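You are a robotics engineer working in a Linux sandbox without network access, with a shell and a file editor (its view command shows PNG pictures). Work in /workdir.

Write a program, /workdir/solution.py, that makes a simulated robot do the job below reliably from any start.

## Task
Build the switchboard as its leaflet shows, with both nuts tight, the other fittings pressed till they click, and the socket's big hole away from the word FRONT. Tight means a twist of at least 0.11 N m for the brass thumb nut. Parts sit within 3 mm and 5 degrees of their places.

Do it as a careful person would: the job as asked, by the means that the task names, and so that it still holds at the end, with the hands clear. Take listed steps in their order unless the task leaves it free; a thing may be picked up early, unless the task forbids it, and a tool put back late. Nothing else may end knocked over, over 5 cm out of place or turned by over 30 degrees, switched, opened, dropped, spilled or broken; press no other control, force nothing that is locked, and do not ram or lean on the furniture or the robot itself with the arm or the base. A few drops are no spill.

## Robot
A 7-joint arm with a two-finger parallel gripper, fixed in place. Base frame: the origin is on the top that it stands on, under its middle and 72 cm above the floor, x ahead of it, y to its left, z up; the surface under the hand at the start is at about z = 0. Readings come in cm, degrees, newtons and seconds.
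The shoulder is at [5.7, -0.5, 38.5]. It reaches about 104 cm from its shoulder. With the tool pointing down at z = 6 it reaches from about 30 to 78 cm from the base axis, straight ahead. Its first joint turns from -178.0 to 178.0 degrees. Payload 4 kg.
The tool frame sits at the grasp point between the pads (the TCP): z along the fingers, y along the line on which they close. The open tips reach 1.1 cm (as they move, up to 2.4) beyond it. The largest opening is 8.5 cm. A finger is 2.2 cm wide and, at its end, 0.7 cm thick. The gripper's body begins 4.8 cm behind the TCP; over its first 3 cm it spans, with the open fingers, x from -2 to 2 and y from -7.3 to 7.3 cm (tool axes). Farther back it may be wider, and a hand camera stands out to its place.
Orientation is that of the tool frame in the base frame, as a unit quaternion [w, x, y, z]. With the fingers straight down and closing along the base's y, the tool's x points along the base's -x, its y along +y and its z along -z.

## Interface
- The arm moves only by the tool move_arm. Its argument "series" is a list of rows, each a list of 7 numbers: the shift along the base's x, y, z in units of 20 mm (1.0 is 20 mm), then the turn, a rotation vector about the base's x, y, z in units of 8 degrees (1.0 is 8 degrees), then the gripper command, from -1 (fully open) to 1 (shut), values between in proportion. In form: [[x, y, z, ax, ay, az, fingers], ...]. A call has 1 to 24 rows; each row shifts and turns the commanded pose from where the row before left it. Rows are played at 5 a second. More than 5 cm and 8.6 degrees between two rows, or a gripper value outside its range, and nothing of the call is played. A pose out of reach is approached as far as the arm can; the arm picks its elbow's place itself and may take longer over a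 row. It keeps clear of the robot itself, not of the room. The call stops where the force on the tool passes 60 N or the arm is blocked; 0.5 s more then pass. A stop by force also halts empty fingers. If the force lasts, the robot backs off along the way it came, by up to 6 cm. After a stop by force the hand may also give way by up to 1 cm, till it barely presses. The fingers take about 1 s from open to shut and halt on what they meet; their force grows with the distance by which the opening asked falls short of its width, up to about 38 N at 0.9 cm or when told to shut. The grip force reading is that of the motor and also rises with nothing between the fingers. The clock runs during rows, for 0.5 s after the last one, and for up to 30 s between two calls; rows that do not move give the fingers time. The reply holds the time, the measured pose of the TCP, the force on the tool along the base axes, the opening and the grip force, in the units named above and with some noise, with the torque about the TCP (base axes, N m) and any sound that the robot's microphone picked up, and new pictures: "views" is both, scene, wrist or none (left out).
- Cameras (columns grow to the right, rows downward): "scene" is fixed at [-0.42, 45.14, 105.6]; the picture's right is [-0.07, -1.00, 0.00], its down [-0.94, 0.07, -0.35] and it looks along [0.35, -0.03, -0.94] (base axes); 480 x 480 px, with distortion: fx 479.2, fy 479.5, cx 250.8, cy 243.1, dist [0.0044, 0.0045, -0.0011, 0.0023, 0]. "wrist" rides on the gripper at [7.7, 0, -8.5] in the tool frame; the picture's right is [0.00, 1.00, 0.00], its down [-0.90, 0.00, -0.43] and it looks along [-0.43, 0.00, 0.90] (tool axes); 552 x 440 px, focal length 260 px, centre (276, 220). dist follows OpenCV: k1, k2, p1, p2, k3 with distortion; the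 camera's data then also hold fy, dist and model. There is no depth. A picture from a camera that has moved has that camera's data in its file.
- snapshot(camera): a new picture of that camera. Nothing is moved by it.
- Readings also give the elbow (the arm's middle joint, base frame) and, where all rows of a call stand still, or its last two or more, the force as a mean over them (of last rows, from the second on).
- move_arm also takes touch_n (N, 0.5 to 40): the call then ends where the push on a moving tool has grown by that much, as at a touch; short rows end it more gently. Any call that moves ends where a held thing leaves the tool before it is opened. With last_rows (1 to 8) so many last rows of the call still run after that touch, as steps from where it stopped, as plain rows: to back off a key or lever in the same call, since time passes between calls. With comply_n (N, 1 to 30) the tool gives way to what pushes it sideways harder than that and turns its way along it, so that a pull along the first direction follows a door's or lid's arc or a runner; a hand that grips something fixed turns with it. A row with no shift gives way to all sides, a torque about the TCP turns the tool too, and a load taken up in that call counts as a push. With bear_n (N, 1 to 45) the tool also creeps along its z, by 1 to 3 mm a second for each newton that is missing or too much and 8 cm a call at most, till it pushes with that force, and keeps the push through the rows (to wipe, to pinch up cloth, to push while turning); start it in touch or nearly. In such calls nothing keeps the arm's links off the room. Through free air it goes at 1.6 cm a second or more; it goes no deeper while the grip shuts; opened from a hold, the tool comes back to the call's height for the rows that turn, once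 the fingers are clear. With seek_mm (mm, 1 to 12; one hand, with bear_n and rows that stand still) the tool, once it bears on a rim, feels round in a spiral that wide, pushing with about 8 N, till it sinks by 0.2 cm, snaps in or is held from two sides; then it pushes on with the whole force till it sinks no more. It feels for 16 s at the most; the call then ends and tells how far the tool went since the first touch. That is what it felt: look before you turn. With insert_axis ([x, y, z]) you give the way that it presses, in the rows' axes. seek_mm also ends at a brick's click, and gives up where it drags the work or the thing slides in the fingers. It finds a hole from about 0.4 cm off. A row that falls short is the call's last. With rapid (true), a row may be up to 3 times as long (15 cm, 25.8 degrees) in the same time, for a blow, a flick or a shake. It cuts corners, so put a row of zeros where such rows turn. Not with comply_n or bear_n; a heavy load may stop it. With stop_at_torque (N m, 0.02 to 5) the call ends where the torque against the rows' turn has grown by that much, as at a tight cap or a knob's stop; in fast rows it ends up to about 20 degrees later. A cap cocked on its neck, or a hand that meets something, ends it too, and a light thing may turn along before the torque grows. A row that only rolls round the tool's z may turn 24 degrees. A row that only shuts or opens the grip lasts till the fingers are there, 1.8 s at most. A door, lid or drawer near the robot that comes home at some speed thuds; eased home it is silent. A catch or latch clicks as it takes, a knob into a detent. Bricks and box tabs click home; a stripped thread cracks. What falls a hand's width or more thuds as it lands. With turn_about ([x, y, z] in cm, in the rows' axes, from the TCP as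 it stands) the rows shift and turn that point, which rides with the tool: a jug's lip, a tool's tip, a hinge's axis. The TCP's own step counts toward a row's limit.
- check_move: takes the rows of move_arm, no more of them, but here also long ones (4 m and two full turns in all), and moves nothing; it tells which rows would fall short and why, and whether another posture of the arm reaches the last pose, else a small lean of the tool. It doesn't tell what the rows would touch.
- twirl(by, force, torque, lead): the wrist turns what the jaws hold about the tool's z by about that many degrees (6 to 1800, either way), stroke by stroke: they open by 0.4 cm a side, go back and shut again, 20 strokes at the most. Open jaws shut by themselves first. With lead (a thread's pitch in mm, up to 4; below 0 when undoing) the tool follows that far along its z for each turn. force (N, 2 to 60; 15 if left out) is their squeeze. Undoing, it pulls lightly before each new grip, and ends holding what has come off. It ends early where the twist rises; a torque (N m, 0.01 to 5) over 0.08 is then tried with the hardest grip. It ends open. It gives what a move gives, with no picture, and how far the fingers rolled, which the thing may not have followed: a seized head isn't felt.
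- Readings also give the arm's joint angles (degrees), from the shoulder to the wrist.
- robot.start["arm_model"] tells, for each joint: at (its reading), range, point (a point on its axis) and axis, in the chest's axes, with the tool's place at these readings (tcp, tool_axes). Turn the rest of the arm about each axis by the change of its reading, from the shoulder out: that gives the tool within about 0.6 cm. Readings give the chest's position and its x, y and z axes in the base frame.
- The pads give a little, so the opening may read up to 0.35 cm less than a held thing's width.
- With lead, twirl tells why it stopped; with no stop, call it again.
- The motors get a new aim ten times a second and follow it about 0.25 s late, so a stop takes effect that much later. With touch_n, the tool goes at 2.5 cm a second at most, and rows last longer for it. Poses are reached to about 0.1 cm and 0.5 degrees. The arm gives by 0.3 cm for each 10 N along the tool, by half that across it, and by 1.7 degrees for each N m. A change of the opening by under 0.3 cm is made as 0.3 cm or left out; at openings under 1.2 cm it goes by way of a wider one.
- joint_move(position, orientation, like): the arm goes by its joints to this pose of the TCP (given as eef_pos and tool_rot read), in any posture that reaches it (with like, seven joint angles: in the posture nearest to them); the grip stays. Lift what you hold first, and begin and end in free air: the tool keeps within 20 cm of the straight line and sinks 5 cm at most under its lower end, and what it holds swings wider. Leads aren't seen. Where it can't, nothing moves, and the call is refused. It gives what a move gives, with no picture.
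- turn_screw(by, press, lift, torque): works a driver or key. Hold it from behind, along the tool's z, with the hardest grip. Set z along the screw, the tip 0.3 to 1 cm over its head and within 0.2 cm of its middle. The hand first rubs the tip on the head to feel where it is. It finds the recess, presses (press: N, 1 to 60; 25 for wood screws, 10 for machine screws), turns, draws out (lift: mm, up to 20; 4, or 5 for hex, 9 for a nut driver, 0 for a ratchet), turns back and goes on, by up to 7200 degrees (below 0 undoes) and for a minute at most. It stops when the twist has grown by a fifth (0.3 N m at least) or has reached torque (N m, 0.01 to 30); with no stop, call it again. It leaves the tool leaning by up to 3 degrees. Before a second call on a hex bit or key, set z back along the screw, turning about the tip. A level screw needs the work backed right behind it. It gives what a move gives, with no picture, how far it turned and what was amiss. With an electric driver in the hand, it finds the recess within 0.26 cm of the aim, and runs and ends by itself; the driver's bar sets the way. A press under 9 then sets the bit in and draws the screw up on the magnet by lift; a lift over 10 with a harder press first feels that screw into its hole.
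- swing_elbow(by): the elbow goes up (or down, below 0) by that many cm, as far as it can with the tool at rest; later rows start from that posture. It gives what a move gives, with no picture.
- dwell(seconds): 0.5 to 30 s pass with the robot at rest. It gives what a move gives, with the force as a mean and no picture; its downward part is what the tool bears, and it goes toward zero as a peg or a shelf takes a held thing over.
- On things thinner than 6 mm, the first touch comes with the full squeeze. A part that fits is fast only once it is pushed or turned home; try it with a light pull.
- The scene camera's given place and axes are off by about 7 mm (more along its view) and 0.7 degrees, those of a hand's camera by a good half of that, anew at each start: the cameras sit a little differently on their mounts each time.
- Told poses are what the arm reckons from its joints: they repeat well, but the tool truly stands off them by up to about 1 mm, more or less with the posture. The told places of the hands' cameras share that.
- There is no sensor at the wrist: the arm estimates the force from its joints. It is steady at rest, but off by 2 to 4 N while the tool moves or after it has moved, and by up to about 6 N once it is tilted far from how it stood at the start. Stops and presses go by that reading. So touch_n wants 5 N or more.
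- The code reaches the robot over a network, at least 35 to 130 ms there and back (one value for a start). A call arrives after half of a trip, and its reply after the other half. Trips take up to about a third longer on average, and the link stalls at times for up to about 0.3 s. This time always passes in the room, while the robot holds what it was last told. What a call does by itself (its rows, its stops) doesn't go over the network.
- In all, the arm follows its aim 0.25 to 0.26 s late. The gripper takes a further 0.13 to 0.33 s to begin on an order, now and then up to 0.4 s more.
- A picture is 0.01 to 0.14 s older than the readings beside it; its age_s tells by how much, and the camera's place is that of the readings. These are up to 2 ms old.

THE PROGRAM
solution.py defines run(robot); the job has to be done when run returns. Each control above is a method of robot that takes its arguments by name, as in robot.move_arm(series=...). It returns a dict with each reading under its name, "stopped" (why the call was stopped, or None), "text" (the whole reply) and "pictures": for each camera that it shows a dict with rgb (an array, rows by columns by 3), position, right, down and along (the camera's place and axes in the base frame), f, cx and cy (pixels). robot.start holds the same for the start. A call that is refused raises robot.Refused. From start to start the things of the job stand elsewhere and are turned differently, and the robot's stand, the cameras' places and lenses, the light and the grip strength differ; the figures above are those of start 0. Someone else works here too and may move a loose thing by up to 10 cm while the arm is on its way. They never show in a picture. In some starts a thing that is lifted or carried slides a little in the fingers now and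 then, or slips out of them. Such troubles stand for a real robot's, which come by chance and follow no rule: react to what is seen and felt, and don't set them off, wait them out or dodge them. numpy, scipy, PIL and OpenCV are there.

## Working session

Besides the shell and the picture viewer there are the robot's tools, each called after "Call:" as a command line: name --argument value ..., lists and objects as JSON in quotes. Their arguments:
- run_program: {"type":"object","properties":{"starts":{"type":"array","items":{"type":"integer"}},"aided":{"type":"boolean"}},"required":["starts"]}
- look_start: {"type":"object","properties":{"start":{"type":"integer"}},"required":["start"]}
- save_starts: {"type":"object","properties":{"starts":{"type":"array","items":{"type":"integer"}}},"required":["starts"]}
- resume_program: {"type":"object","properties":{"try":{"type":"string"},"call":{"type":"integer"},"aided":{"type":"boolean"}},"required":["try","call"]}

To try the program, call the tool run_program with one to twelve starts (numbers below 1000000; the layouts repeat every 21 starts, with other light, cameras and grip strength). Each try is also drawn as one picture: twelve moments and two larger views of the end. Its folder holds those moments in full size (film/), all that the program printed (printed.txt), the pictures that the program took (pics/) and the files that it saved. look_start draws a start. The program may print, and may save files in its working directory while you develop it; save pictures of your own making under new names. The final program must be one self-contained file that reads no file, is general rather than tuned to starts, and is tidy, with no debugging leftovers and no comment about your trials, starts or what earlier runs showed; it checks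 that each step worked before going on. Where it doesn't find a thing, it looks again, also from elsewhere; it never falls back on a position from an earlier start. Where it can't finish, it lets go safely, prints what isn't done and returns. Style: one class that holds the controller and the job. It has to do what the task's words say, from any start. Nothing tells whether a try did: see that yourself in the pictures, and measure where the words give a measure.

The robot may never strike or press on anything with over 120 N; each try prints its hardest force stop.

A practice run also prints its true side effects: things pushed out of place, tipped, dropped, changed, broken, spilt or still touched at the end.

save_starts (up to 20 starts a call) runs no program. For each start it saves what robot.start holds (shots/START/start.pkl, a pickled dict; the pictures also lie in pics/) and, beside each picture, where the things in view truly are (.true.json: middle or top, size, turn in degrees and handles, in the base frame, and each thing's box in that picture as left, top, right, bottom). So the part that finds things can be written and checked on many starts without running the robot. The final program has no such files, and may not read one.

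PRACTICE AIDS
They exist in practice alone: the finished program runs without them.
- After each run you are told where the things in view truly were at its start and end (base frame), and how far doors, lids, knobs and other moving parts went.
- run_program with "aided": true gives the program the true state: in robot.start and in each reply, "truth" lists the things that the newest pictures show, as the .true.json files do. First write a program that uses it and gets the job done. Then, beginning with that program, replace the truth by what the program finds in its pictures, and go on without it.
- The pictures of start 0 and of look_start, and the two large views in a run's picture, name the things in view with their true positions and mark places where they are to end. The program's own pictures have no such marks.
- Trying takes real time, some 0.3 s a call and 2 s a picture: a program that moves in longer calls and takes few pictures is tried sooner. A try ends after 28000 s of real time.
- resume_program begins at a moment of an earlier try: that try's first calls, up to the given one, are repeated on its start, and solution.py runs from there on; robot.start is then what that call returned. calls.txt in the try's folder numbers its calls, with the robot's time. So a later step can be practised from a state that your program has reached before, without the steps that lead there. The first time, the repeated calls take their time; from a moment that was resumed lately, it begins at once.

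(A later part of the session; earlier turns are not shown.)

```bash
cd /workdir && sed -n 1,430p src/g_job.py
```

```text
# ---------------------------------------------------------------------------------------------
# The controller and the job

ATTEMPTS = 8
WORK_RADIUS = 55
ASSEMBLY_SPREAD = (.3, .3, .06, .05, .05, .6)
HOLD_SPREAD = (.15, .06, .1, .4, 1.5, .6)


class SwitchboardBuilder:
    """Surveys the table, then fetches, lines up and fits the parts in the leaflet's order.

    A step that goes wrong raises a RuntimeError; the hand is then freed and the step begun again.
    """

    def __init__(self, robot):
        self.robot = robot
        self.reply = robot.start
        self.aim = self.tool = self.measured_pose()
        self.opening = OPEN
        self.lens, self.wood = np.eye(4), None
        self.free = blank_map()
        self.distances = distances_of(self.free)
        self.base = self.grid = self.held = self.grasp = self.lost = None
        self.loose, self.hints, self.decoys, self.blocks = [], [], [], []
        self.refused = np.zeros((0, 4, 4))
        self.steps = list(LEAFLET)
        self.module_widths = []
        self.clicks = self.pops = 0
        self.doubts = []

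    # ----- Talking to the robot

    def measured_pose(self):
        w, x, y, z = self.reply['tool_rot']
        return pose(Rotation.from_quat([x, y, z, w]).as_matrix(), self.reply['eef_pos'])

    def height_over(self, frame):
        return self.tool[2, 3] - frame[2, 3]

    def call(self, control, **arguments):
        """Runs a control, and notes where the tool is, what was heard and whether the part is still held."""
        self.reply = getattr(self.robot, control)(**arguments)
        self.tool = self.measured_pose()
        text = self.reply['text']
        self.listen(text)
        if self.reply['stopped'] or 'out of reach' in text or control != 'move_arm' or 'bear_n' in arguments:
            self.aim = self.tool
        if self.held:
            self.held.pose = self.tool @ self.grasp.hold
            if self.reply['grip_width'] < .5 * self.grasp.width or 'left the tool' in (self.reply['stopped'] or ''):
                self.lost, self.held = self.held, None
                raise RuntimeError(f'the {self.lost.kind} slipped out of the fingers')
        return not self.reply['stopped'] and 'out of reach' not in text

    def listen(self, text):
        """Counts the catches that have taken, and those that have let go again."""
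        sounds = ' '.join(line for line in text.split('\n') if line.startswith('heard'))
        self.clicks += sounds.count('snap') + sounds.count('click')
        self.pops += sounds.count('pop')

    def rows_to(self, path, step=4.9, angle=8.5):
        rows, start = [], self.aim
        fingers = float(np.clip(1 - 2 * self.opening / OPEN, -1, 1))
        for end, length in zip(path, np.broadcast_to(step, len(path))):
            shift, rotation = end[:3, 3] - start[:3, 3], turn_between(start, end)
            count = int(np.ceil(max(norm(shift) / length, norm(rotation) / angle, 1e-6)))
            rows += [[*(shift / count / 2).tolist(), *(rotation / count / 8).tolist(), fingers]] * count
            start = end
        return rows

    def move(self, path, step=4.9, rest=0, look=False, **guards):
        """Moves the tool along some poses and rests for some rows; tells whether it got to the end."""
        rows = self.rows_to([*path, *[path[-1]] * (3 if look else rest)], step if np.isscalar(step) else
                            [*step, *[1] * (3 if look else rest)])
        self.aim = path[-1]
        for first in range(0, len(rows), 24):
            views = {'views': 'wrist'} if look and first + 24 >= len(rows) else {}
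            if not self.call('move_arm', series=rows[first:first + 24], **views, **guards):
                return False
        return True

    def set_fingers(self, opening):
        self.opening = opening
        self.move([self.aim], rest=2)

    def settle(self, goal):
        """Brings the tool's measured pose, not just its aim, to a goal."""
        self.move([goal], step=1.2, rest=2)
        if not within(self.tool, shifted(goal, Z * self.height_over(goal)), .03, .2):
            self.move([goal @ inv(self.tool) @ self.aim], step=1.2, rest=2)

    def picture(self):
        """The picture of the last call, or else a new one."""
        if 'wrist' not in self.reply.get('pictures', {}):
            self.move([self.aim], look=True)
        return develop(self.reply['pictures']['wrist'], self.tool, self.reply['grip_width'], self.lens, self.wood)

    def in_reach(self, path):
        picked = np.unique(np.linspace(0, len(path) - 1, 22).round().astype(int))
        rows = self.rows_to([path[index] for index in picked], 99, 179)
        text = self.robot.check_move(series=rows)['text']
        self.listen(text)
        return 'every row is in reach' in text

    # ----- Getting about

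    def roots(self):
        return [root for root in (self.base, self.grid) if root]

    def assembly(self):
        return [member for root in self.roots() for member in [root, *root.riders]]

    def scenery(self, but=None):
        return [thing for thing in self.assembly() + self.loose if thing is not but]

    def room(self, tools, opening, but=None, load=np.zeros((0, 4))):
        return clearance(tools, opening, self.distances, self.scenery(but) + self.blocks, load)

    def room_on(self, path):
        """The room along a path for the hand as it is now, with the table counted in."""
        load = part_balls(self.held, self.grasp.hold) if self.held else np.zeros((0, 4))
        opening = self.grasp.width if self.held else max(self.opening, self.reply['grip_width'])
        lowest = np.minimum(table_room(path, opening), carried(path, load[:, :3])[..., 2].min(1, initial=99))
        return np.minimum(self.room(path, opening, load=load), np.minimum(lowest, path[:, 2, 3] - 2) + .5)

    def effort(self, tools):
        """The strain of some poses, raised near those that have turned out to be out of reach."""
        apart = norm((tools[:, None] - self.refused) * [1.6, 1.6, 1.6, .25], axis=(2, 3))
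        return strain(tools) + 80 * np.exp(-apart).sum(1)

    def whereabouts(self):
        """The aim in polar terms, with the twist counted as far round as the joints have gone."""
        here, joints = polar(self.aim[None])[0], self.reply['joint angles']
        here[5] += 360 * round((joints[4] + joints[6] - here[5]) / 360)
        return here

    def routes(self, goal):
        """The best ways to a pose in polar terms, with the room along them: up, perhaps inwards, over and down."""
        ends = np.array([self.whereabouts(), goal])
        pulls = [np.outer(which, pull) for which in ((1, 0), (0, 1), (1, 1))
                 for pull in ((0, -10), (0, -22), (9, -14), (-9, -14), (0, 8))]
        highest, options, routes = ends[:, 2].max(), [], []
        for floor, rise, pair in product((0, highest), (0, 3, 7, 13, 24), [np.zeros((2, 2)), *pulls]):
            tops = ends.copy()
            tops[:, 2] = np.minimum(np.maximum(ends[:, 2], floor) + rise, max(highest, 36))
            corners = np.array([ends[0], tops[0], *(tops + np.c_[pair, np.zeros((2, 4))]), tops[1], ends[1]])
            options.append((norm(np.diff(corners[:, :3], axis=0), axis=1).sum() / 4, corners))
        for length, corners in sorted(options, key=lambda option: option[0]):
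            if len(routes) > 2 and length > routes[0][0] + 4:
                break
            path = trace(corners)
            room = self.room_on(path)
            away = norm(path[:, None, :3, 3] - path[[0, -1], :3, 3], axis=2)
            lack = np.minimum((room[[0, -1]] + .25 * away).min(1), 2.5) - room
            cost = length + 10 * (np.maximum(lack, 0) ** 2).sum() + 100 * (strain(path[1:]) >= 50).sum()
            routes = sorted(routes + [(cost, path, room)], key=lambda route: route[0])
        return [route[1:] for route in routes[:12] if route[0] < routes[0][0] + 40]

    def raise_elbow(self):
        """Brings the elbow back up when it has drifted aside, unless that would straighten the wrist."""
        sunk = forearm(self.aim[None])[1][0, 2] - self.reply['elbow'][2]
        if sunk > 2 and droop(self.aim[None])[0] > 15 and self.reply['joint angles'][5] > 0:
            self.call('swing_elbow', by=40)

    def unwind(self):
        """Brings the arm into its plain posture; tells whether it was out of it."""
        _, _, swivel, _, roll, bend, _ = self.reply['joint angles']
        if max(abs(swivel), abs(roll)) < 12 and bend > 25:
            return False
        azimuth, *_, twist = self.whereabouts()
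        azimuth = np.clip(azimuth, -85, 85)
        stages = from_polar(np.array([[azimuth, radius, height, 0, 0, np.clip(twist, -120, 120)]
                                      for radius, height in ((42, 16), (36, 16), (48, 16), (40, 28))]))
        low = stages[:3][self.room_on(stages[:3]) > 2.5]
        for stage in [*low[:1], stages[3]]:
            if self.follow_route(stage):
                self.call('swing_elbow', by=40)
                return True
        self.move(self.routes(np.array([azimuth, 28, 31, 0, -29, twist]))[0][0])
        x, y, z, w = Rotation.from_matrix(self.aim[:3, :3]).as_quat()
        with suppress(self.robot.Refused):
            self.call('joint_move', position=self.aim[:3, 3].tolist(), orientation=[w, x, y, z],
                      like=[float(angle) for angle in (azimuth, 8, 0, 128, 0, 15, wrap(twist))])
        return True

    def follow_route(self, goal, then=(), look=False):
        """Takes the best route that suits the arm's joints as they are; tells whether there is one."""
        routes = self.routes(polar(goal[None])[0])
        costs = []
        for path, _ in routes:
            if min(costs, default=np.inf) > len(costs) or len(costs) < 3:
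                costs.append(posture_cost(self.reply['joint angles'], np.array([*path, *then]), self.distances))
        for index in np.argsort(costs + np.arange(len(costs)))[:3]:
            path, room = routes[index]
            if costs[index] < 50 and self.in_reach([*path, *then]):
                if not self.move(path, np.where(room < 1.5, 2.5, 4.9), look=look):
                    raise RuntimeError('the arm was stopped on its way')
                return True
        return False

    def travel(self, goal, then=(), look=False):
        """Goes round the obstacles to a pose from which some further poses are in reach; tells whether it could."""
        self.raise_elbow()
        if self.follow_route(goal, then, look) or (self.unwind() and self.follow_route(goal, then, look)):
            return True
        self.refused = np.array([*self.refused, [goal, *then][bool(then)]])
        return False

    def look_from(self, eye, point, heading=None):
        """Takes a picture of a point from as near to an eye's place, and to a heading, as there is room."""
        tools, costs = [], []
        inward = (SHOULDER - point) * [1, 1, 0] / norm((SHOULDER - point)[:2])
        for turned, pitch, rise, pull in product(range(0, 360, 30), (0, 20, 40, 60), (0, 7, 15), (0, 8, 18, 30, -10)):
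            axes = tool_axes(turned, pitch)
            place = eye + Z * rise + inward * pull
            ray = (point - place) @ axes
            if ray[2] > 0 and -.55 < ray[0] / ray[2] < .1 and abs(ray[1]) < .6 * ray[2]:
                tools.append(pose(axes, place - axes @ CAMERA))
                costs.append(rise + 1.5 * abs(pull) + (0 if heading is None else abs(wrap(turned - heading)) / 8))
        tools = np.array(tools)
        costs += (squeeze_cost(np.minimum(self.room(tools, OPEN), tools[:, 2, 3] - 9), 3)
                  + norm((polar(tools) - self.whereabouts())[:, 3:], axis=1) / 40)
        self.opening = OPEN
        for _ in range(8):
            if self.travel(tools[(costs + self.effort(tools)).argmin()], look=True):
                return self.picture()
        raise RuntimeError('a view is out of reach')

    # ----- Finding the parts

    def look_around(self, offset):
        """Takes pictures of the table from an outer and an inner arc; a view that is barred is tried again later."""
        scene = self.robot.start['pictures']['scene']
        middle = bearing(scene['position'] - scene['along'] * scene['position'][2] / scene['along'][2] - SHOULDER)
        azimuths = np.linspace(max(middle + offset - 62, -92), min(middle + offset + 54, 92), 4)
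        if self.whereabouts()[0] > azimuths.mean():
            azimuths = azimuths[::-1]
        goals, pictures = [], []
        for radius, height, pitch, arc in ((47, 44, 33, azimuths), (36, 41, 5, azimuths[::-1])):
            for azimuth in arc:
                axes = tool_axes(azimuth, pitch)
                eye = SHOULDER * [1, 1, 0] + turn(Z * azimuth) @ [radius, 0, height]
                goals.append(polar(pose(axes, eye - axes @ CAMERA)[None])[0])
        self.move([shifted(self.aim, Z * max(0, 33 - self.aim[2, 3]))])
        for goal in goals:
            if self.move(trace(np.array([self.whereabouts(), goal])), look=True):
                pictures.append(self.picture())
            elif len(goals) < 14:
                goals.append(goal)
        return pictures or [self.picture()]

    def survey(self, attempt):
        """Looks over the table, measures the base and lists the parts."""
        pictures = self.look_around(offset=(0, -18, 18, -60, 60)[attempt % 5])
        self.wood = table_tone(np.vstack([tones_of(picture.rgb)[::2, ::2] for picture in pictures]))
        pictures = [develop(picture.shot, picture.tool, picture.opening, self.lens, self.wood) for picture in pictures]
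        long_parts = []
        for kind in LONG:
            long_parts += filter(None, [find_long(kind, pictures, long_parts, SHOULDER + 20 * X, 62)])
        long_parts = [part for part in long_parts if part.trust > LIKELY / 2]
        if not long_parts or long_parts[0].kind != 'base':
            raise RuntimeError('the base is not in sight')
        self.base, *self.loose = long_parts
        self.calibrate(pictures, (5, 4, 3, 2))
        self.update_map(pictures)
        self.calibrate(pictures + self.study_base(), (4, 3, 2, 2))
        self.take_stock(pictures, middle_of(self.base), WORK_RADIUS + 10)
        clear_over_leaflet(self.free, self.base.pose)
        self.distances = distances_of(self.free)

    def calibrate(self, pictures, reaches):
        """Finds how the camera sits on the hand, from the edges of the long parts."""
        self.lens = fit_edges(pictures, self.scenery(), ON_TABLE, reaches=reaches, lens=self.lens)
        for picture in pictures:
            mount(picture, self.lens)

    def update_map(self, pictures):
        for picture in pictures:
            carve(self.free, picture, self.scenery())
        self.distances = distances_of(self.free)

    def study_base(self):
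        """Looks at the base from both sides, and turns its frame so that FRONT is at the front."""
        pictures = []
        for attempt in range(3):
            frame = self.base.pose
            ends = sorted((1, -1), key=lambda end: -self.aim[:3, 0] @ frame[:3, 0] * end)
            for end, side in zip(ends, (1, -1) if attempt % 2 else (-1, 1)):
                eye = apply(frame, [5 * end, (7 + 2 * attempt) * side, 23])
                pictures.append(self.look_from(eye, middle_of(self.base), bearing(frame[:3, 0] * end)))
            self.follow_assembly(pictures[-2:])
            front, back = np.nan_to_num([lettering(pictures, self.base, side) for side in (-1, 1)], nan=.2)
            if abs(front - back) > .12:
                if back > front:
                    self.base.pose = self.base.pose @ level(0, 0, 0, 180)
                return pictures
        raise RuntimeError('the word FRONT is not in sight')

    def missing(self, kind):
        """How many parts of a kind's family are still needed but not found."""
        family = family_of(kind)
        return sum(step[0] in family for step in self.steps) - sum(part.kind in family for part in self.loose)

    def on_table(self, point):
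        """Whether bare table has been seen next to a point that the arm can get to."""
        column, row = np.rint(cell_of(point)).astype(int)
        bare = self.free[0, max(row - 9, 0):row + 10, max(column - 9, 0):column + 10].sum()
        return abs(bearing(point - SHOULDER)) < 110 and bare > 40

    def beside_assembly(self, part):
        return distance_to(self.assembly(), middle_of(part)[None])[0] < 2.5

    def take_stock(self, pictures, centre, radius, tumbled=False):
        """Adds the missing parts that some pictures show near a place; doubtful ones are kept as hints."""
        found = [find_long(kind, pictures, self.scenery(), centre, min(radius, 60), tumbled)
                 for kind in LONG[1:] if self.missing(kind) > 0]
        kinds = [kind for kind in HANDLING if kind not in LONG and self.missing(kind) > 0]
        if kinds:
            self.update_map(pictures)
            plain = [unexplained(picture, self.scenery()) for picture in pictures]
            close = [unexplained(picture, self.scenery(), bare=ANY) & over_table(picture, self.free)
                     for picture in pictures if tumbled]
            found += [identify(pictures, masks, self.scenery(), spot, kinds, tumbled)
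                      for masks in filter(None, (plain, close))
                      for spot in find_spots(pictures, masks, centre, radius) if self.on_table(spot)]
        found = [part for part in found if part and not stands_at(self.blocks, part)]
        for part in found:
            part.trust -= max(norm(middle_of(part) - middle_of(self.base)) - WORK_RADIUS, 0) / 20
        for part in sorted(found, key=lambda part: -part.trust):
            dismissed = sum(stands_at([decoy], part) for decoy in self.decoys) > 2 * self.beside_assembly(part)
            if not stands_at(self.loose, part) and (part.trust > SURE or not dismissed):
                if part.trust > LIKELY and self.missing(part.kind) > 0:
                    self.loose.append(part)
                elif part.trust > 0 and not stands_at(self.hints, part):
                    self.hints.append(part)
        self.update_map(pictures)

    def forget(self, part):
        self.loose = [other for other in self.loose if other is not part]

    def candidates(self, kind):
        """The loose parts that may be of a kind, likeliest and nearest first."""
        parts = [part for part in self.loose
                 if part.kind == kind or (part.kind in family_of(kind) and part.pose[2, 2] < .9)]
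        return sorted(parts, key=lambda part: (part.kind != kind, part.pose[2, 2] < .9,
                                               norm(middle_of(part) - self.aim[:3, 3])))

    def search(self, kind, x):
        """Looks for a part where it was lost, at doubtful spots, all over the table and last on the assembly."""
        family = family_of(kind)
        if self.missing(kind) <= 0:
            self.hints = [part for part in self.loose if part.kind in family] + self.hints
            self.loose = [part for part in self.loose if part.kind not in family]
        leads = [*filter(None, [self.lost]), *[hint for hint in self.hints if hint.kind in family][:3]]
        self.lost, self.hints = None, [hint for hint in self.hints if hint.kind not in family]
        places = [middle_of(part) * [1, 1, 0] for part in leads]
        middle, first = bearing(middle_of(self.base) - SHOULDER), [*places, self.aim[:3, 3]][0]
        sweep = [SHOULDER * [1, 1, 0] + turn(Z * azimuth) @ X * radius
                 for radius, spacing in ((24, 40), (50, 26), (75, 20))
                 for azimuth in np.arange(middle - 80, middle + 81, spacing) if abs(azimuth) < 102]
        missing = self.missing(kind)
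        for place in places + sorted(filter(self.on_table, sweep), key=lambda place: norm(place - first)):
            across = turn(Z * bearing(place - SHOULDER)) @ Y
            pictures = [self.look_from(place + 28 * Z + side * across, place) for side in (-7, 7)]
            self.follow_assembly(pictures)
            self.take_stock(pictures, place, 24, tumbled=True)
            if self.missing(kind) < missing and self.candidates(kind):
                return
        if self.comb_assembly(kind, first):
            self.set_down(x)
        if not self.candidates(kind):
            raise RuntimeError(f'the {kind} is not in sight')

    def comb_assembly(self, kind, near):
        """Closes the fingers all over the assembly; tells whether they have caught a part that lies on or in it."""
        frame = self.base.pose
        least = 5.1 if kind in LONG else 1
        for rest in sorted(comb_places(kind, self.assembly()), key=lambda rest: norm(rest[:2, 3] - near[:2])):
            across = 90 * (rest[2, 3] < frame[2, 3] + RIM)
            tools = np.array([rest @ pose(tool_axes(across + heading), Z * (tip_reach(least) + .3))
                              for heading in (0, 180)])
            tool = tools[self.effort(tools).argmin()]
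            above = shifted(tool, Z * (FACE_TOP + 4 - rest[2, 3]))
            self.opening = OPEN
            if not self.travel(above, then=[tool]):
                continue
            if self.move([tool], step=.5, touch_n=10):
                self.set_fingers(0)
                if self.reply['grip_width'] > least:
                    self.held = new_thing(kind, rest)
                    self.grasp = SimpleNamespace(hold=inv(tool) @ rest, width=self.reply['grip_width'])
                    return self.move([above], step=.5)
                self.set_fingers(OPEN)
            self.move([above], step=2)
        return False

    def recognise(self, part):
        """Measures a part from close by; if it isn't there any more, looks round it and returns None."""
        pictures, others = [self.picture()], self.scenery(but=part)
        masks = [np.where(unexplained(picture, [part]), unexplained(picture, others) & over_table(picture, self.free),
                          unexplained(picture, others, bare=ANY)) for picture in pictures]
        self.forget(part)
        seen = new_thing(part.kind, part.pose, part.propped)
        fit_edges(pictures, [seen], ON_TABLE, others, reaches=(7, 4, 3, 2))
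        appraise(pictures, masks, seen)
        if part.kind in LONG:
            seen.trust = seen.agreement + min(seen.quality, .6) - seen.crowding
        else:
            tumbled = bool(seen.trust < SURE or (part.kind not in NARROW and part.pose[2, 2] < .9))
            rival = identify(pictures, masks, others, middle_of(part), family_of(part.kind), tumbled)
            lead = 1.3 if part.propped else 1.03 if rival and rival.kind == seen.kind else .9
            if rival and (seen.trust < LIKELY or merit(rival) > lead * merit(seen)):
                if rival.kind in ('terminal', *ROUND) and rival.pose[:3, 2] @ seen.pose[:3, 2] < 0:
                    turn_over(rival)
                seen = rival
        allowance = .2 * (part.kind == 'nut') + .7 * seen.crowding * self.beside_assembly(seen)
        if seen.trust + allowance > LIKELY or (seen.agreement > .5 and stands_at(self.decoys, seen)):
            self.loose.append(read_marks(pictures, seen))
            return seen
        self.decoys.append(part)
        missing = self.missing(part.kind)
        self.take_stock(pictures, middle_of(part), 14)
        self.lost = part if self.missing(part.kind) == missing else None
        return None

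    def place_assembly(self, frames):
        """Puts the base and the grid, with all that is on them, level at two poses."""
        for root, frame, height in zip(self.roots(), frames, (0, RIM)):
```

```bash
cd /workdir && sed -n 431,870p src/g_job.py
```

```text
            move_thing(root, level(*frame[:2, 3], height, bearing(frame[:3, 0])) @ inv(root.pose))

    def follow_assembly(self, pictures):
        """Measures the base and the grid anew, as they slide a little under the work; tells whether they are there.

        Their edges repeat along the board, so the fit is begun from several places along it.
        """
        roots = self.roots()
        before, fits = [root.pose for root in roots], []
        for slide in np.linspace(-.8, .8, 9):
            self.place_assembly([before[-1] @ level(slide, 0)] * 2)
            fit_edges(pictures, roots, ASSEMBLY_SPREAD, [self.held] if self.held else [], reaches=(5, 3, 2))
            agreement = (roots[0].agreement + 2 * roots[-1].agreement) / 3
            fits.append((agreement - .02 * abs(slide), [root.pose for root in roots]))
        agreement, frames = max(fits, key=lambda fit: fit[0])
        self.place_assembly(frames if agreement > .4 else before)
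        return agreement > .4

    # ----- Taking and setting down

    def seats(self, kind, x, hold):
        """The tool's poses that put a part, held so, home."""
        carrier = self.base if kind in ('terminal', 'grid', 'nut') else self.grid
        home = carrier.pose @ level(x, 0, HANDLING[kind].seat - carrier.pose[2, 3])
        spins = ONE_WAY if kind in NARROW else HANDLING[kind].spins
        return np.array([home @ level(0, 0, 0, spin) for spin in spins]) @ inv(hold)

    def seat_costs(self, kind, seats, opening):
        way = HANDLING[kind]
        high = level(0, 0, way.hover - way.seat + 2) @ seats
        return (np.maximum(self.effort(seats), strain(high))
                + squeeze_cost(clearance(seats, opening, self.distances, []), 2))

    def plan_grasp(self, part, x):
        """The best way to take a part: so that it can be fitted, else so that it can be set down better."""
        grasps = grasps_of(part)
        tools = np.array([grasp.tool for grasp in grasps])
        holds = np.array([grasp.hold for grasp in grasps])
        starts = np.array([backed_off(tool) for tool in tools])
        costs = np.maximum(self.effort(tools), strain(starts))
        costs[(costs >= 50) | (table_room(tools, OPEN) < .6)] = np.inf
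        costs += ([grasp.pitch ** 2 / 250 + abs(grasp.skew) for grasp in grasps]
                  + norm((polar(starts) - self.whereabouts())[:, 3:], axis=1) / 30)
        onward = rest_costs(part.kind, holds, OPEN).min(1)
        for index in np.flatnonzero(costs < np.inf):
            grasp = grasps[index]
            if grasp.final:
                cost = self.seat_costs(part.kind, self.seats(part.kind, x, grasp.hold), grasp.opening).min()
                grasp.final = cost < 50
                onward[index] = cost if grasp.final else onward[index]
        costs += onward
        best = None
        for index in np.argsort(costs)[:150]:
            if costs[index] == np.inf or (best and costs[index] >= best.cost):
                break
            grasp = grasps[index]
            approach = np.array([backed_off(grasp.tool, gap) for gap in (0, 2, 4.5, STAND_OFF)])
            room = self.room(approach, grasp.opening, part).min()
            if room < .5 and (tight := self.room(approach, grasp.opening - .8, part).min()) > room + .1:
                grasp.opening, room = grasp.opening - .8, tight
            grasp.cost = costs[index] + squeeze_cost(room) + 150 * (room < .1)
            if not best or grasp.cost < best.cost:
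                best = grasp
        return best

    def fetch(self, kind, x):
        """Ends with a part of a kind held so that it can be fitted."""
        for round_ in range(1, 25):
            if self.lost or not self.candidates(kind):
                self.search(kind, x)
            part = self.candidates(kind)[0]
            if round_ % 8 == 0:
                self.forget(part)
                self.lost = part
                continue
            grasp = self.plan_grasp(part, x)
            if not grasp:
                raise RuntimeError(f'the {kind} is out of reach')
            self.opening = grasp.opening
            if not self.travel(backed_off(grasp.tool), then=[grasp.tool], look=True):
                continue
            part = self.recognise(part)
            if not any(part is other for other in self.candidates(kind)):
                continue
            grasp = self.plan_grasp(part, x)
            near = grasp and within(self.aim, backed_off(grasp.tool), 3.5, 25)
            if near and self.in_reach([backed_off(grasp.tool, 5), grasp.tool]) and self.take(part, grasp):
                if grasp.final:
                    return
                self.set_down(x)
        raise RuntimeError(f'the {kind} could not be taken')

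    def take(self, part, grasp):
        """Closes the fingers on a part and lifts it; tells whether they hold what was expected."""
        self.opening = grasp.opening
        self.move([backed_off(grasp.tool, 5)], step=2.5)
        if not self.move([grasp.tool], step=.5, touch_n=10) and not within(self.tool, grasp.tool, .3, 3):
            self.refused = np.array([*self.refused, grasp.tool])
            raise RuntimeError(f'the fingers met something on the way to the {part.kind}')
        self.set_fingers(0)
        width = self.reply['grip_width']
        across = (part.kind == 'regulator' and grasp.final and self.module_widths
                  and width > np.median(self.module_widths) + .055)
        if across or not -.4 < width - grasp.width < (.25 if grasp.final else .7):
            part.pose = part.pose @ level(0, 0, 0, 90 * bool(across))
            self.let_go(grasp.opening)
            return False
        if part.kind in NARROW and grasp.final:
            self.module_widths.append(width)
        error = inv(self.tool) @ grasp.tool
        grasp.hold = grasp.first_hold = shifted(grasp.hold, error[:3, 3] * [1, 0, 1])
        self.forget(part)
        self.held, self.grasp = part, grasp
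        raised = shifted(self.aim, .8 * Z)
        self.move([raised, backed_off(raised, 2.5 / max(-raised[2, 2], .6))], step=1.5)
        if self.height_over(grasp.tool) < 1:
            self.blocks.append(part)
            self.let_go(grasp.opening)
        return bool(self.held)

    def let_go(self, opening):
        """Opens the fingers and draws them back."""
        self.held = None
        self.set_fingers(opening)
        self.move([shifted(backed_off(self.aim, 4), 1.5 * Z)], step=2)

    def plan_set_down(self, x):
        """Where to set the held part down: on bare table, upright if it can be, and easy to take again."""
        part, hold, opening = self.held, self.grasp.hold, opening_for(self.grasp.width)
        spots = np.array([SHOULDER * [1, 1, 0] + turn(Z * azimuth) @ X * radius
                          for radius in range(30, 68, 5) for azimuth in range(-90, 91, 5)])
        room = room_at(spots + 2 * Z, self.distances, self.scenery() + self.blocks)
        costs = (norm(spots - middle_of(part), axis=1) + norm(spots - middle_of(self.base), axis=1)) / 12
        costs += 3 * np.maximum(9 - room, 0)
        chosen = [index for index in np.argsort(costs) if room[index] > 3.5][:60 if part.kind in LONG else 25]
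        rest_cost = rest_costs(part.kind, hold[None], opening)[0]
        tilt, quarters = rests_of(part.kind)[rest_cost.argmin()]
        frames = np.array([level(*spots[index], yaw) @ resting(part.kind, tilt)
                           for index in chosen for yaw in range(0, 360, 20)])
        tools = frames @ inv(hold)
        starts = np.array([backed_off(tool, 5) for tool in tools])
        room = np.minimum(self.room(tools, opening, load=part_balls(part, hold)), self.room(starts, opening))
        costs = (np.repeat(costs[chosen], 18) + np.maximum(self.effort(tools), strain(starts)) + squeeze_cost(room, 2.5)
                 + norm((polar(tools) - self.whereabouts())[:, 3:], axis=1) / 40)
        options, here = [], self.whereabouts()
        for _ in range(30):
            index = costs.argmin()
            onward = self.plan_grasp(new_thing(part.kind, frames[index]), x)
            route = trace(np.array([here, here + [0, 0, 5, 0, 0, 0], *polar(np.array([starts[index], tools[index]]))]))
            awkward = min(posture_cost(self.reply['joint angles'], route, self.distances), 50) / 4
            later = (onward.cost if onward else 999) + awkward
            options.append((costs[index] + later, index))
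            if later < 100 * quarters + 22 + 12 * (quarters > 0) + len(options):
                break
            costs[index % 18::18] += 2
            costs[index] = np.inf
        return tools[min(options)[1]]

    def set_down(self, x):
        """Sets the held part down on the table, and notes where it stands.

        An early touch may be a thing in the way; if it comes again elsewhere, the part hangs low in the fingers.
        """
        part, slack = self.held, 1.2
        for _ in range(12):
            place = self.plan_set_down(x)
            if not self.travel(shifted(place, 2.5 * Z), then=[place, backed_off(place, 5)]):
                continue
            self.move([shifted(place, -.1 * Z)], step=.4, touch_n=7)
            if self.height_over(place) < slack:
                part.pose, part.propped = place @ self.grasp.hold, False
                self.loose.append(part)
                self.let_go(opening_for(self.grasp.width))
                return
            slack = self.height_over(place) + .6
            self.blocks.append(new_thing('socket', level(*middle_of(part)[:2])))
            self.move([shifted(self.aim, 3 * Z)], step=1.5)
        raise RuntimeError(f'there is no place to set the {part.kind} down')

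    # ----- Fitting

    def measure_hold(self, picture):
        """Measures how the part sits in the fingers, where it may have slid; tells whether it could."""
        pivot = self.tool @ pose(position=Z * (tip_reach(self.grasp.width) - .4))
        start, axes = self.tool @ self.grasp.first_hold, tool_axes(bearing(self.tool[:3, 0]))
        guesses = []
        for offset in product((0, .3, -.3), (0,), (0, .45, .9)):
            guess = new_thing(self.held.kind, shifted(start, axes @ offset))
            fit_edges([picture], [guess], HOLD_SPREAD, axes=axes, reaches=(5, 3, 2))
            motion = inv(pivot) @ guess.pose @ inv(start) @ pivot
            aside, _, out = motion[:3, 3]
            guess.trust = guess.agreement - .38 * abs(aside) - max(-.6 * out, .33 * out) - .5 * abs(motion[0, 2])
            guesses.append(guess)
        best = max(guesses, key=lambda guess: guess.trust)
        self.held.pose, self.held.agreement, self.grasp.hold = best.pose, best.agreement, inv(self.tool) @ best.pose
        return best.agreement > .2

    def line_up(self, kind, x):
        """Brings the held part over its place, by what the camera shows of both; returns the tool's pose at home."""
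        way = HANDLING[kind]
        lift = Z * (way.hover - way.seat)
        seats = self.seats(kind, x, self.grasp.hold)
        for _ in seats:
            seat = seats[(self.seat_costs(kind, seats, self.grasp.opening)
                          + np.abs(polar(seats)[:, 5] - self.whereabouts()[5]) / 40).argmin()]
            if self.travel(shifted(seat, lift), then=[seat], look=True):
                break
        else:
            raise RuntimeError(f'the place of the {kind} is out of reach')
        for _ in range(4):
            picture = self.picture()
            if not self.measure_hold(picture):
                raise RuntimeError(f'the {kind} has shifted in the fingers')
            self.grasp.hold = inv(self.tool) @ read_marks([picture], self.held).pose
            if self.held.kind != kind or self.held.pose[2, 2] < 0:
                raise RuntimeError(f'the part in the hand is no upright {kind}')
            if not self.follow_assembly([picture]):
                self.find_assembly()
            seats = self.seats(kind, x, self.grasp.hold)
            seat = min(seats, key=lambda seat: difference(seat, self.tool)[1])
            if -seat[2, 2] < np.cos(np.radians(way.lean + 14)):
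                raise RuntimeError(f'the {kind} has turned in the fingers')
            if within(self.tool, shifted(seat, lift), .5, 2.5):
                return seat
            if within(self.tool, shifted(seat, lift), 2, 30):
                self.move([shifted(seat, lift)], step=1.2, look=True)
            elif not self.travel(shifted(seat, lift), then=[seat], look=True):
                break
        raise RuntimeError(f'the {kind} could not be lined up')

    def find_assembly(self):
        """Finds the base after it has been moved, and carries over what is on it."""
        self.move([shifted(self.aim, 14 * Z)], look=True)
        pictures, before = [self.picture()], self.base.pose
        guesses = [new_thing('base', before @ level(x, y, 0, yaw))
                   for x, y, yaw in product(range(-8, 9, 8), range(-8, 9, 8), range(-30, 31, 5))]
        masks = [unexplained(pictures[0], [self.held] if self.held else [])]
        best = max((match(pictures, masks, guesses[k:k + 13], 5)[0] for k in range(0, len(guesses), 13)),
                   key=lambda guess: guess.score)
        self.place_assembly([best.pose] * 2)
        if not (self.follow_assembly(pictures) and self.follow_assembly(pictures)):
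            raise RuntimeError('the base is not where it was')

    def feel_for_place(self):
        self.move([self.aim], rest=2, bear_n=10, seek_mm=4, insert_axis=[0, 0, -1])

    def insert(self, kind, seat):
        """Lowers the part into its place, feeling for it if it meets the rim; tells whether it went in."""
        way = HANDLING[kind]
        gap = way.mouth - way.seat
        above, slack = shifted(seat, Z * (gap + .35)), min(.6 * gap, .6)
        self.move([shifted(seat, Z * self.height_over(seat))], step=1.2)
        if not self.move([above], step=.5, touch_n=10):
            return False
        self.settle(above)
        self.move([shifted(self.aim, -Z * (gap + .5))], step=.25, touch_n=7)
        if self.height_over(seat) > slack:
            self.feel_for_place()
        return self.height_over(seat) <= slack and within(self.tool, seat, 1, 20)

    def push(self, force, depth):
        """Pushes down till the force is there, then eases off."""
        if self.move([shifted(self.aim, -Z * depth)], step=.15, touch_n=force):
            self.move([self.tool], rest=1)

    def push_in_grip(self, seat, forces):
        """Pushes the held part with growing force; tells whether it has clicked."""
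        for force in forces:
            if not self.latched():
                self.push(force, self.height_over(seat) + force / 15)
        return self.latched()

    def snap_in(self, seat):
        """Pushes home a part that may be resting on a rim too low to feel; tells whether it has clicked."""
        if not self.push_in_grip(seat, (20, 28)):
            self.feel_for_place()
        return self.push_in_grip(seat, (28,))

    def latched(self):
        return self.clicks > self.pops

    def press(self, part, force):
        """Presses on a fitted part with the finger tips; tells whether it sits in its place."""
        contact = part.pose @ part.contact
        above = shifted(contact, 3.4 * Z)
        self.opening = HANDLING[part.kind].presser
        if not within(self.aim, above, 8, 20) and not self.travel(above, then=[contact]):
            return False
        self.move([shifted(self.aim, Z * max((above - self.aim)[2, 3], 0)), above], step=2, rest=4)
        self.move([shifted(contact, -.1 * Z)], step=.4, touch_n=6)
        self.push(force, self.height_over(contact) + 2)
        height = self.height_over(contact)
        self.move([above], step=1.5)
        return abs(height) < .5

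    def press_home(self, kind, seat):
        """Presses a part till it clicks, first in the grip, then from above; tells whether it is in its place."""
        part = self.held
        if kind not in SHALLOW:
            self.push_in_grip(seat, (20, 28))
        part.pose = seat @ self.grasp.hold
        part.contact = inv(part.pose) @ pressing_pose(part, seat[:3, :3])
        self.let_go(self.grasp.width + 1.2)
        seated = True
        for force in (30, 36, 40, 40):
            if not self.latched() or self.pops and force == 30:
                seated = self.press(part, force)
        if self.pops and self.grid:
            for rank, neighbour in enumerate(reversed(self.grid.riders)):
                if not (rank and self.latched()):
                    self.press(neighbour, 30)
        return self.latched() or (seated and kind != 'knob')

    def twirl(self, way, height):
        """Turns the nut on (1) or off (-1) till the twist rises or it comes free; returns the number of turns.

        The hand creeps along the stud as it twirls, so its height is set anew every few strokes.
        """
        angle = 0
        for _ in range(8):
            self.call('twirl', by=450 * way, force=15, lead=NUT_PITCH * 10 * way, torque=.2)
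            angle += abs(self.reply['fingers rolled'])
            if 'nothing' in (self.reply['stopped'] or ''):
                self.set_fingers(self.opening)
            elif self.reply['stopped']:
                break
            self.move([shifted(self.tool, Z * (height - self.tool[2, 3]))], rest=1)
        return angle / 360

    def tighten(self, seat):
        """Lets the nut sit on its stud, and twirls it down; tells whether it got tight at the thread's end.

        A nut that binds early or never gets tight is taken off again; one that only spins is upside down.
        """
        nut, self.held, width = self.held, None, self.grasp.width
        self.set_fingers(width + .9)
        nut.pose = level(*nut.pose[:2, 3], GRID_TOP)
        start = pose(tool_axes(bearing(seat[:3, 0])), nut.pose[:3, 3] + Z * (.2 + tip_reach(width)))
        self.settle(start)
        turned = self.twirl(1, start[2, 3])
        tight = turned > .7 * NUT_TURNS and 'rose to the torque' in (self.reply['stopped'] or '')
        if not tight:
            if turned - self.twirl(-1, start[2, 3]) > NUT_TURNS:
                turn_over(nut)
            if abs(self.reply['grip_width'] - width) < .3:
                self.held, self.opening = nut, 0
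                self.grasp.hold = self.grasp.first_hold = inv(start) @ nut.pose
                raise RuntimeError('the nut does not run down its stud')
        self.let_go(width + 1.2)
        return tight

    def fit(self, kind, x):
        """Fits the held part and adds it to the assembly."""
        part, way = self.held, HANDLING[kind]
        self.clicks = self.pops = 0
        for tries_left in (2, 1, 0):
            seat = self.line_up(kind, x)
            if self.insert(kind, seat) and (kind not in SHALLOW or self.snap_in(seat) or not tries_left):
                break
            self.move([shifted(self.aim, Z * (way.hover - way.seat - self.height_over(seat)))], step=.8)
        else:
            raise RuntimeError(f'the {kind} does not go in')
        if kind == 'grid':
            if self.height_over(seat) > .3:
                raise RuntimeError('the grid does not go down')
            self.let_go(self.grasp.width + 1.2)
            self.grid = part
            part.pose = self.base.pose @ level(0, 0, RIM)
            return
        if not (self.tighten(seat) if kind == 'nut' else self.press_home(kind, seat)):
            self.lost = part
            raise RuntimeError(f'the {kind} is not fast')
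        if kind == 'nut':
            part.pose = self.base.pose @ level(x, 0, GRID_TOP)
        elif not self.latched():
            self.doubts.append(kind)
        (self.base if kind in ('terminal', 'nut') else self.grid).riders.append(part)

    # ----- The job

    def free_hand(self, x=0):
        """Lifts the hand out of whatever it was doing, and sets down what it holds."""
        if self.aim[2, 3] < 13:
            self.move([shifted(backed_off(self.aim, 0 if self.held else 3), 3 * Z)], step=.5, touch_n=25)
        if self.held:
            self.set_down(x)

    def complete(self, kind, x, attempt):
        """Fetches and fits one part."""
        if attempt % 3 == 0:
            self.refused = self.refused[:0]
        if attempt:
            self.free_hand(x)
        self.fetch(kind, x)
        self.fit(kind, x)

    def persist(self, task, *arguments):
        """Does a task, beginning again after each setback; tells whether it got done."""
        for attempt in range(ATTEMPTS):
            try:
                task(*arguments, attempt)
                return True
            except (RuntimeError, self.robot.Refused) as error:
                print(f'Setback: {error}.')
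        return False

    def withdraw(self, attempt):
        """Leaves the hand empty and clear of the work; what can't be set down elsewhere is lowered where it is."""
        if self.held and attempt > 2:
            self.held = None
            self.move([shifted(self.aim, -Z * self.aim[2, 3])], step=.5, touch_n=7)
            self.let_go(opening_for(self.grasp.width))
        self.free_hand()
        azimuth = np.clip(self.whereabouts()[0], -80, 80)
        places = from_polar(np.array([[azimuth, radius, 28, 0, 0, 0] for radius in (42, 36, 50)]))
        if self.base and not any(self.travel(place) for place in places):
            self.move([shifted(self.aim, 5 * Z)], step=1.5)

    def build(self):
        """Does the job as far as it can be done, and tells how far that is."""
        if self.persist(self.survey):
            while self.steps and self.persist(self.complete, *self.steps[0]):
                self.steps.pop(0)
        self.persist(self.withdraw)
        if self.steps:
            print(f'Not fitted: {", ".join(kind for kind, _ in self.steps)}.')
        if self.doubts:
            print(f'In place, but no click was heard: {", ".join(self.doubts)}.')
        if not self.steps and not self.doubts:
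            print('The switchboard is built.')


def run(robot):
    SwitchboardBuilder(robot).build()
```

```bash
cd /workdir && cat src/e_search.py
```

```text
# ---------------------------------------------------------------------------------------------
# Searching the table

ON_TABLE = (1., 1., .02, .1, .1, 10.)
PROPPED = (1., 1., 1., 15., 15., 10.)
LIKELY, SURE = .6, .9
UPRIGHT = (0, 0, 0)
ON_SIDE = (0, 87, 0)


def plan_view(pictures, layers, centre, radius, height, cell, method=cv2.INTER_LINEAR):
    """Samples each picture's layer on a level square grid; NaN where the picture doesn't show it."""
    span = np.arange(-radius, radius + cell / 2, cell, dtype=np.float32)
    points = np.dstack([*np.meshgrid(span + centre[0], span + centre[1]), np.full((len(span),) * 2, height)])
    return points, np.array([sample(layer.astype(np.float32), project(picture, points), np.nan, method)
                             for picture, layer in zip(pictures, layers)])


def mean_known(values):
    known = ~np.isnan(values)
    return np.where(known, values, 0).sum(0) / np.maximum(known.sum(0), 1)


def best_views(pictures, masks, point):
    """Up to four pictures, with their masks, that show a point from nearest."""
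    near = [(scale_at(picture, point) * in_view(picture, point + 2.5 * np.array([X, -X, Y, -Y, 0 * Z])).mean() ** 2
             * -(point - picture.camera[:3, 3])[2] / norm(point - picture.camera[:3, 3]) ** 2, index)
            for index, picture in enumerate(pictures)]
    near = sorted(near, reverse=True)
    chosen = [index for worth, index in near[:4] if worth > .25 * near[0][0]]
    return [pictures[index] for index in chosen], [masks[index] for index in chosen]


def open_views(pictures, masks, point):
    """The best views of a point on the table, without those in which something stands in the way."""
    pictures, masks = best_views(pictures, masks, point)
    ring = point + 3 * np.array([[turn(Z * angle) @ X for angle in range(0, 360, 20)]])
    covered = [sample(FOREIGN[picture.tone] * mask, project(picture, ring)).mean()
               for picture, mask in zip(pictures, masks)]
    chosen = [index for index, share in enumerate(covered) if share < min(covered) + .35][:3]
    return [pictures[index] for index in chosen], [masks[index] for index in chosen]


def find_long(kind, pictures, others, centre, radius, tumbled=False):
    """Finds the base, the grid or the cover lying on the table."""
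    shape, cell = SHAPES[kind], .5
    colour = {'base': WHITE, 'grid': GREY, 'cover': BROWN}[kind]
    solids = np.flatnonzero(shape.colours == colour)
    masks = [unexplained(picture, others) for picture in pictures]
    layers = [np.where(mask, EVIDENCE[colour][picture.tone], np.nan) for picture, mask in zip(pictures, masks)]
    points, views = plan_view(pictures, layers, centre, radius + 16, shape.high[solids, 2].max(), cell)
    evidence = mean_known(views).astype(np.float32)
    span = np.arange(-32, 32.1, 1 / 3) * cell
    local = np.dstack(np.meshgrid(span, span)).reshape(-1, 2)
    own = inside(local, shape.low[solids, :2] - 1e-3, shape.high[solids, :2] + 1e-3)
    around = inside(local, shape.low[solids, :2] - 1.5, shape.high[solids, :2] + 1.5) & ~own
    pattern = (own / own.sum() - around / around.sum()).reshape(len(span), -1).astype(np.float32)
    yaws = range(0, 180, 4)
    turned = [cv2.warpAffine(pattern, cv2.getRotationMatrix2D((96, 96), -yaw, 1), pattern.shape) for yaw in yaws]
    fits = np.array([cv2.matchTemplate(evidence, cv2.blur(image, (3, 3))[::3, ::3].copy(), cv2.TM_CCORR)
                     for image in turned])
    best, points, found = fits.max(0), points[32:-32, 32:-32], []
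    while len(found) < 5 and best.max() > 0 and not any(thing.trust > SURE for thing in found):
        peak = np.unravel_index(best.argmax(), best.shape)
        best[norm(points - points[peak], axis=2) < 10] = 0
        yaw = yaws[fits[:, peak[0], peak[1]].argmax()]
        views = best_views(pictures, masks, points[peak])
        if views[0]:
            guesses = [new_thing(kind, level(*points[peak][:2], 0, yaw + flip + change))
                       for flip in (0, 180)[:1 + (kind == 'grid')] for change in (-3, -1.5, 0, 1.5, 3)]
            thing = match(*views, guesses, 1.2)[0]
            fit_edges(views[0], [thing], ON_TABLE, others)
            appraise(*views, thing)
            found.append(prop_up(*views, others, thing) if tumbled else thing)
    return max(found, key=lambda thing: thing.trust, default=None)


def find_spots(pictures, masks, centre, radius):
    """The middles of small patches that are not table in any picture and have table round them."""
    cell = .3
    layers = [np.where(mask, FOREIGN[picture.tone], np.nan) for picture, mask in zip(pictures, masks)]
    points, views = plan_view(pictures, layers, centre, radius + 6, .8, cell)
    least = np.fmin.reduce(views, 0)
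    solid = np.nan_to_num(least + mean_known(views)).astype(np.float32) / 2
    distance = norm(np.indices((37, 37)) - 18, axis=0) * cell
    ring = ((distance > 4.2) & (distance < 5.4)).astype(np.float32)
    blob = cv2.GaussianBlur(solid, (0, 0), 2) + cv2.GaussianBlur(solid, (0, 0), 5)
    bare = cv2.filter2D(np.where(np.isnan(least), .5, 1 - least).astype(np.float32), -1, ring / ring.sum())
    peaks = (blob == cv2.dilate(blob, np.ones((11, 11), np.uint8))) & (blob > .5) & (bare > .5)
    return [point for point in points[peaks] if norm(point[:2] - centre[:2]) <= radius]


def poses_to_try(kind, tumbled):
    """The tilts in which a part can lie, each with the turns about the vertical that look different."""
    half, full = range(0, 180, 15), range(0, 360, 15)
    if kind in ROUND:
        return [(UPRIGHT, [0])] + [((90, 0, 0), half)] * tumbled
    if kind in NARROW:
        return [(ON_SIDE, full), (UPRIGHT, half)] + [((84, 0, 0), full), ((180, 0, 0), half)] * tumbled
    upright = {'terminal': half, 'regulator': range(0, 90, 15), 'socket': full}[kind]
    side = 90 if kind == 'terminal' else 85
    return [(UPRIGHT, upright)] + [((side, 0, 0), full), ((0, side, 0), full), ((180, 0, 0), half)] * tumbled


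def read_face(pictures, thing):
    """Tells an upright socket, and which way it faces, from the regulator by its three holes."""
    holes = np.array([(0, 1.1, FACE), (-.95, -.7, FACE), (.95, -.7, FACE)])
    face = np.array([(x, y, FACE) for x in np.linspace(-1.8, 1.8, 7) for y in np.linspace(-1.8, 1.8, 7)])
    turns = [thing.pose @ level(0, 0, 0, yaw) for yaw in (0, 90, 180, 270)]
    plain = [np.median(np.nan_to_num(brightness(picture, apply(thing.pose, face)), nan=5)) for picture in pictures]
    depth = [mean_known(np.array([tone - brightness(picture, apply(frame, holes))
                                  for picture, tone in zip(pictures, plain)])).min() for frame in turns]
    if max(depth) > .3:
        return new_thing('socket', turns[int(np.argmax(depth))])
    return new_thing('regulator', thing.pose)


def read_lens(pictures, thing):
    """Tells the indicator from a rocker by its red lens, if a picture shows its face."""
    lens = apply(thing.pose, [(x, y, FACE + .12) for x in (-.45, 0, .45) for y in np.linspace(-1.2, 1.2, 9)])
    redness = []
    for picture in pictures:
        ray = picture.camera[:3, 3] - lens.mean(0)
        if ray @ thing.pose[:3, 2] > .45 * norm(ray) and in_view(picture, lens).mean() > .6:
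            tones = sample(tones_of(picture.rgb), project(picture, lens[in_view(picture, lens)])[None])[0]
            redness.append(np.percentile(tones[:, 1], 85) - picture.wood[1])
    if redness:
        thing.kind = 'indicator' if max(redness) > .1 else 'rocker'
        thing.shape = SHAPES[thing.kind]


def turn_over(thing):
    thing.pose = thing.pose @ pose(turn(X * 180), 2 * thing.shape.middle)


def bore_shows(picture, face):
    """The evidence that a face of the knob has the dark bore in its middle."""
    circle = np.array([turn(Z * angle) @ X for angle in range(0, 360, 30)])
    middle, ring = (brightness(picture, apply(face, circle * radius)) for radius in (.15, .8))
    if np.isnan([middle, ring]).mean() > .3:
        return 0
    return np.clip(np.nanpercentile(ring, 25) - np.nanmin(middle) - .2, -.2, .4)


def screws_show(picture, face):
    """The evidence that a face of the terminal has the rows of screws, whose hue repeats along it."""
    along = np.linspace(-2.25, 2.25, 31)
    rows = apply(face, [[(x, y, 0) for x in along] for y in (-.55, .55)])
    if not in_view(picture, rows).all():
        return 0
    hue = sample(tones_of(picture.rgb), project(picture, rows))[..., 1].mean(0)
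    return 2 * abs(((hue - hue.mean()) * np.exp(2j * np.pi * along / 1.8)).mean()) - .06


def read_ends(pictures, part):
    """Tells the top of the knob or the terminal from its underside, if a picture shows either."""
    wrong_way = 0
    for picture, side in product(pictures, (-1, 1)):
        face = shifted(part.pose, part.pose[:3, 2] * (side > 0) * part.shape.size[2])
        ray = picture.camera[:3, 3] - face[:3, 3]
        facing = side * ray @ face[:3, 2] / norm(ray)
        if facing * scale_at(picture, face[:3, 3]) > 5:
            underside = bore_shows(picture, face) if part.kind == 'knob' else -screws_show(picture, face)
            wrong_way += side * facing * underside
    if wrong_way > 0:
        turn_over(part)


def read_marks(pictures, thing):
    """Settles what a part's outline leaves open."""
    if thing.kind in ('knob', 'terminal'):
        read_ends(pictures, thing)
    elif thing.kind in family_of('rocker'):
        read_lens(pictures, thing)
    return thing


def lettering(pictures, base, side):
    """How much darker the base's board is where the word FRONT would be on this side; NaN if out of sight."""
    along = np.linspace(-3, 3, 61)
    strip = apply(base.pose, [(x, side * y, 1.22) for x in along for y in (3.2, 3.45, 3.7)])
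    word, flanks = np.abs(along) < 1.25, np.abs(along) > 1.55
    darkness = [np.nan]
    for picture in pictures:
        if in_view(picture, strip).all() and not hidden(strip, picture.camera[:3, 3], base).any():
            profile = brightness(picture, strip).reshape(-1, 3).mean(1)
            shading = np.polyval(np.polyfit(along[flanks], profile[flanks], 2), along)
            darkness.append((shading - profile)[word].mean())
    return np.fmax.reduce(darkness)


def stands_at(things, thing):
    """Whether one of some things stands where this one does."""
    return any(norm(middle_of(thing) - middle_of(other)) < 2 for other in things)


def distance_to(things, points):
    """The distance from each point to the nearest of some things; 99 if they are all far."""
    distance = np.full(points.shape[:-1], 99.)
    for thing in things:
        shape = thing.shape
        near = norm(points - middle_of(thing), axis=-1) < norm(shape.size) / 2 + 8
        local = apply(inv(thing.pose), points[near])
        boxes = zip(shape.low, shape.high) if thing.kind == 'base' else [(shape.low.min(0), shape.high.max(0))]
        for low, high in boxes:
            distance[near] = np.minimum(distance[near], norm(local - np.clip(local, low, high), axis=1))
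    return distance


def merit(thing):
    return thing.score * (thing.agreement + 1)


def prop_up(pictures, masks, others, part):
    """Tries whether a part that fits badly when flat on the table lies on, or leans against, some other thing."""
    corners, pivot = apply(part.pose, part.shape.corners), pose(position=middle_of(part))
    if part.trust > 1.15 or len(pictures) < 2 or distance_to(others, corners).min() > 2:
        return part
    axes = np.linalg.svd((corners - middle_of(part))[:, :2], full_matrices=False)[2] @ np.eye(3)[:2]
    tilts = axes * [[25], [4 if part.kind in LONG else 25]]
    options = [part]
    for lift, tilt in product((0, 1.2), [0 * Z, *tilts, *-tilts]):
        frame = pivot @ pose(turn(tilt)) @ inv(pivot) @ part.pose
        frame = shifted(frame, Z * (lift - apply(frame, part.shape.corners)[:, 2].min()))
        guess = match(pictures[:2], masks, [new_thing(part.kind, frame, propped=True)], 1.5)[0]
        fit_edges(pictures, [guess], PROPPED, others, reaches=(5, 3, 2, 2))
        lowest = apply(guess.pose, part.shape.corners)[:, 2].min()
        appraise(pictures, masks, guess).trust -= .15 + max(-lowest, lowest - 1.5, 0)
        options.append(guess)
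    return max(options, key=lambda option: option.trust)


def identify(pictures, masks, others, point, kinds, tumbled=False):
    """Tells which of some kinds of part lies at a point, and how; None if none does."""
    pictures, masks = open_views(pictures, masks, point)
    if not pictures:
        return None
    _, (tones,) = plan_view(pictures[:1], [np.where(masks[0], pictures[0].tone, 0)], point, 2.6, point[2], .2,
                            cv2.INTER_NEAREST)
    present = (EVIDENCE[:, np.nan_to_num(tones).astype(int)] > .4).sum((1, 2)) * .04 > .6
    guesses = [new_thing(kind, level(*point[:2], 0, yaw) @ resting(kind, tilt))
               for kind in kinds if present[SHAPES[kind].colours[int(kind in NARROW + WIDE)]]
               for tilt, yaws in poses_to_try(kind, tumbled) for yaw in yaws]
    if not guesses:
        return None
    guesses = match(pictures[:2], masks, guesses, 2.)
    if appraise(pictures, masks, guesses[0]).quality < .1 or guesses[0].crowding > .5:
        return None
    finalists = []
    for guess in guesses[:16]:
        if len(finalists) < 5 and not any(guess.kind == other.kind and norm(guess.pose[:3, 2] - other.pose[:3, 2]) < .4
                                          for other in finalists):
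            finalists.append(guess)
    for index, guess in enumerate(finalists):
        fit_edges(pictures, [guess], ON_TABLE, others, reaches=(3, 2, 2))
        if guess.kind in WIDE and guess.pose[2, 2] > .9:
            guess = finalists[index] = read_face(pictures, guess)
            fit_edges(pictures, [guess], ON_TABLE, others, reaches=(2,))
        appraise(pictures, masks, guess)
    if tumbled:
        finalists = [prop_up(pictures, masks, others, guess) for guess in finalists]
    return read_marks(pictures, max(finalists, key=merit))
```

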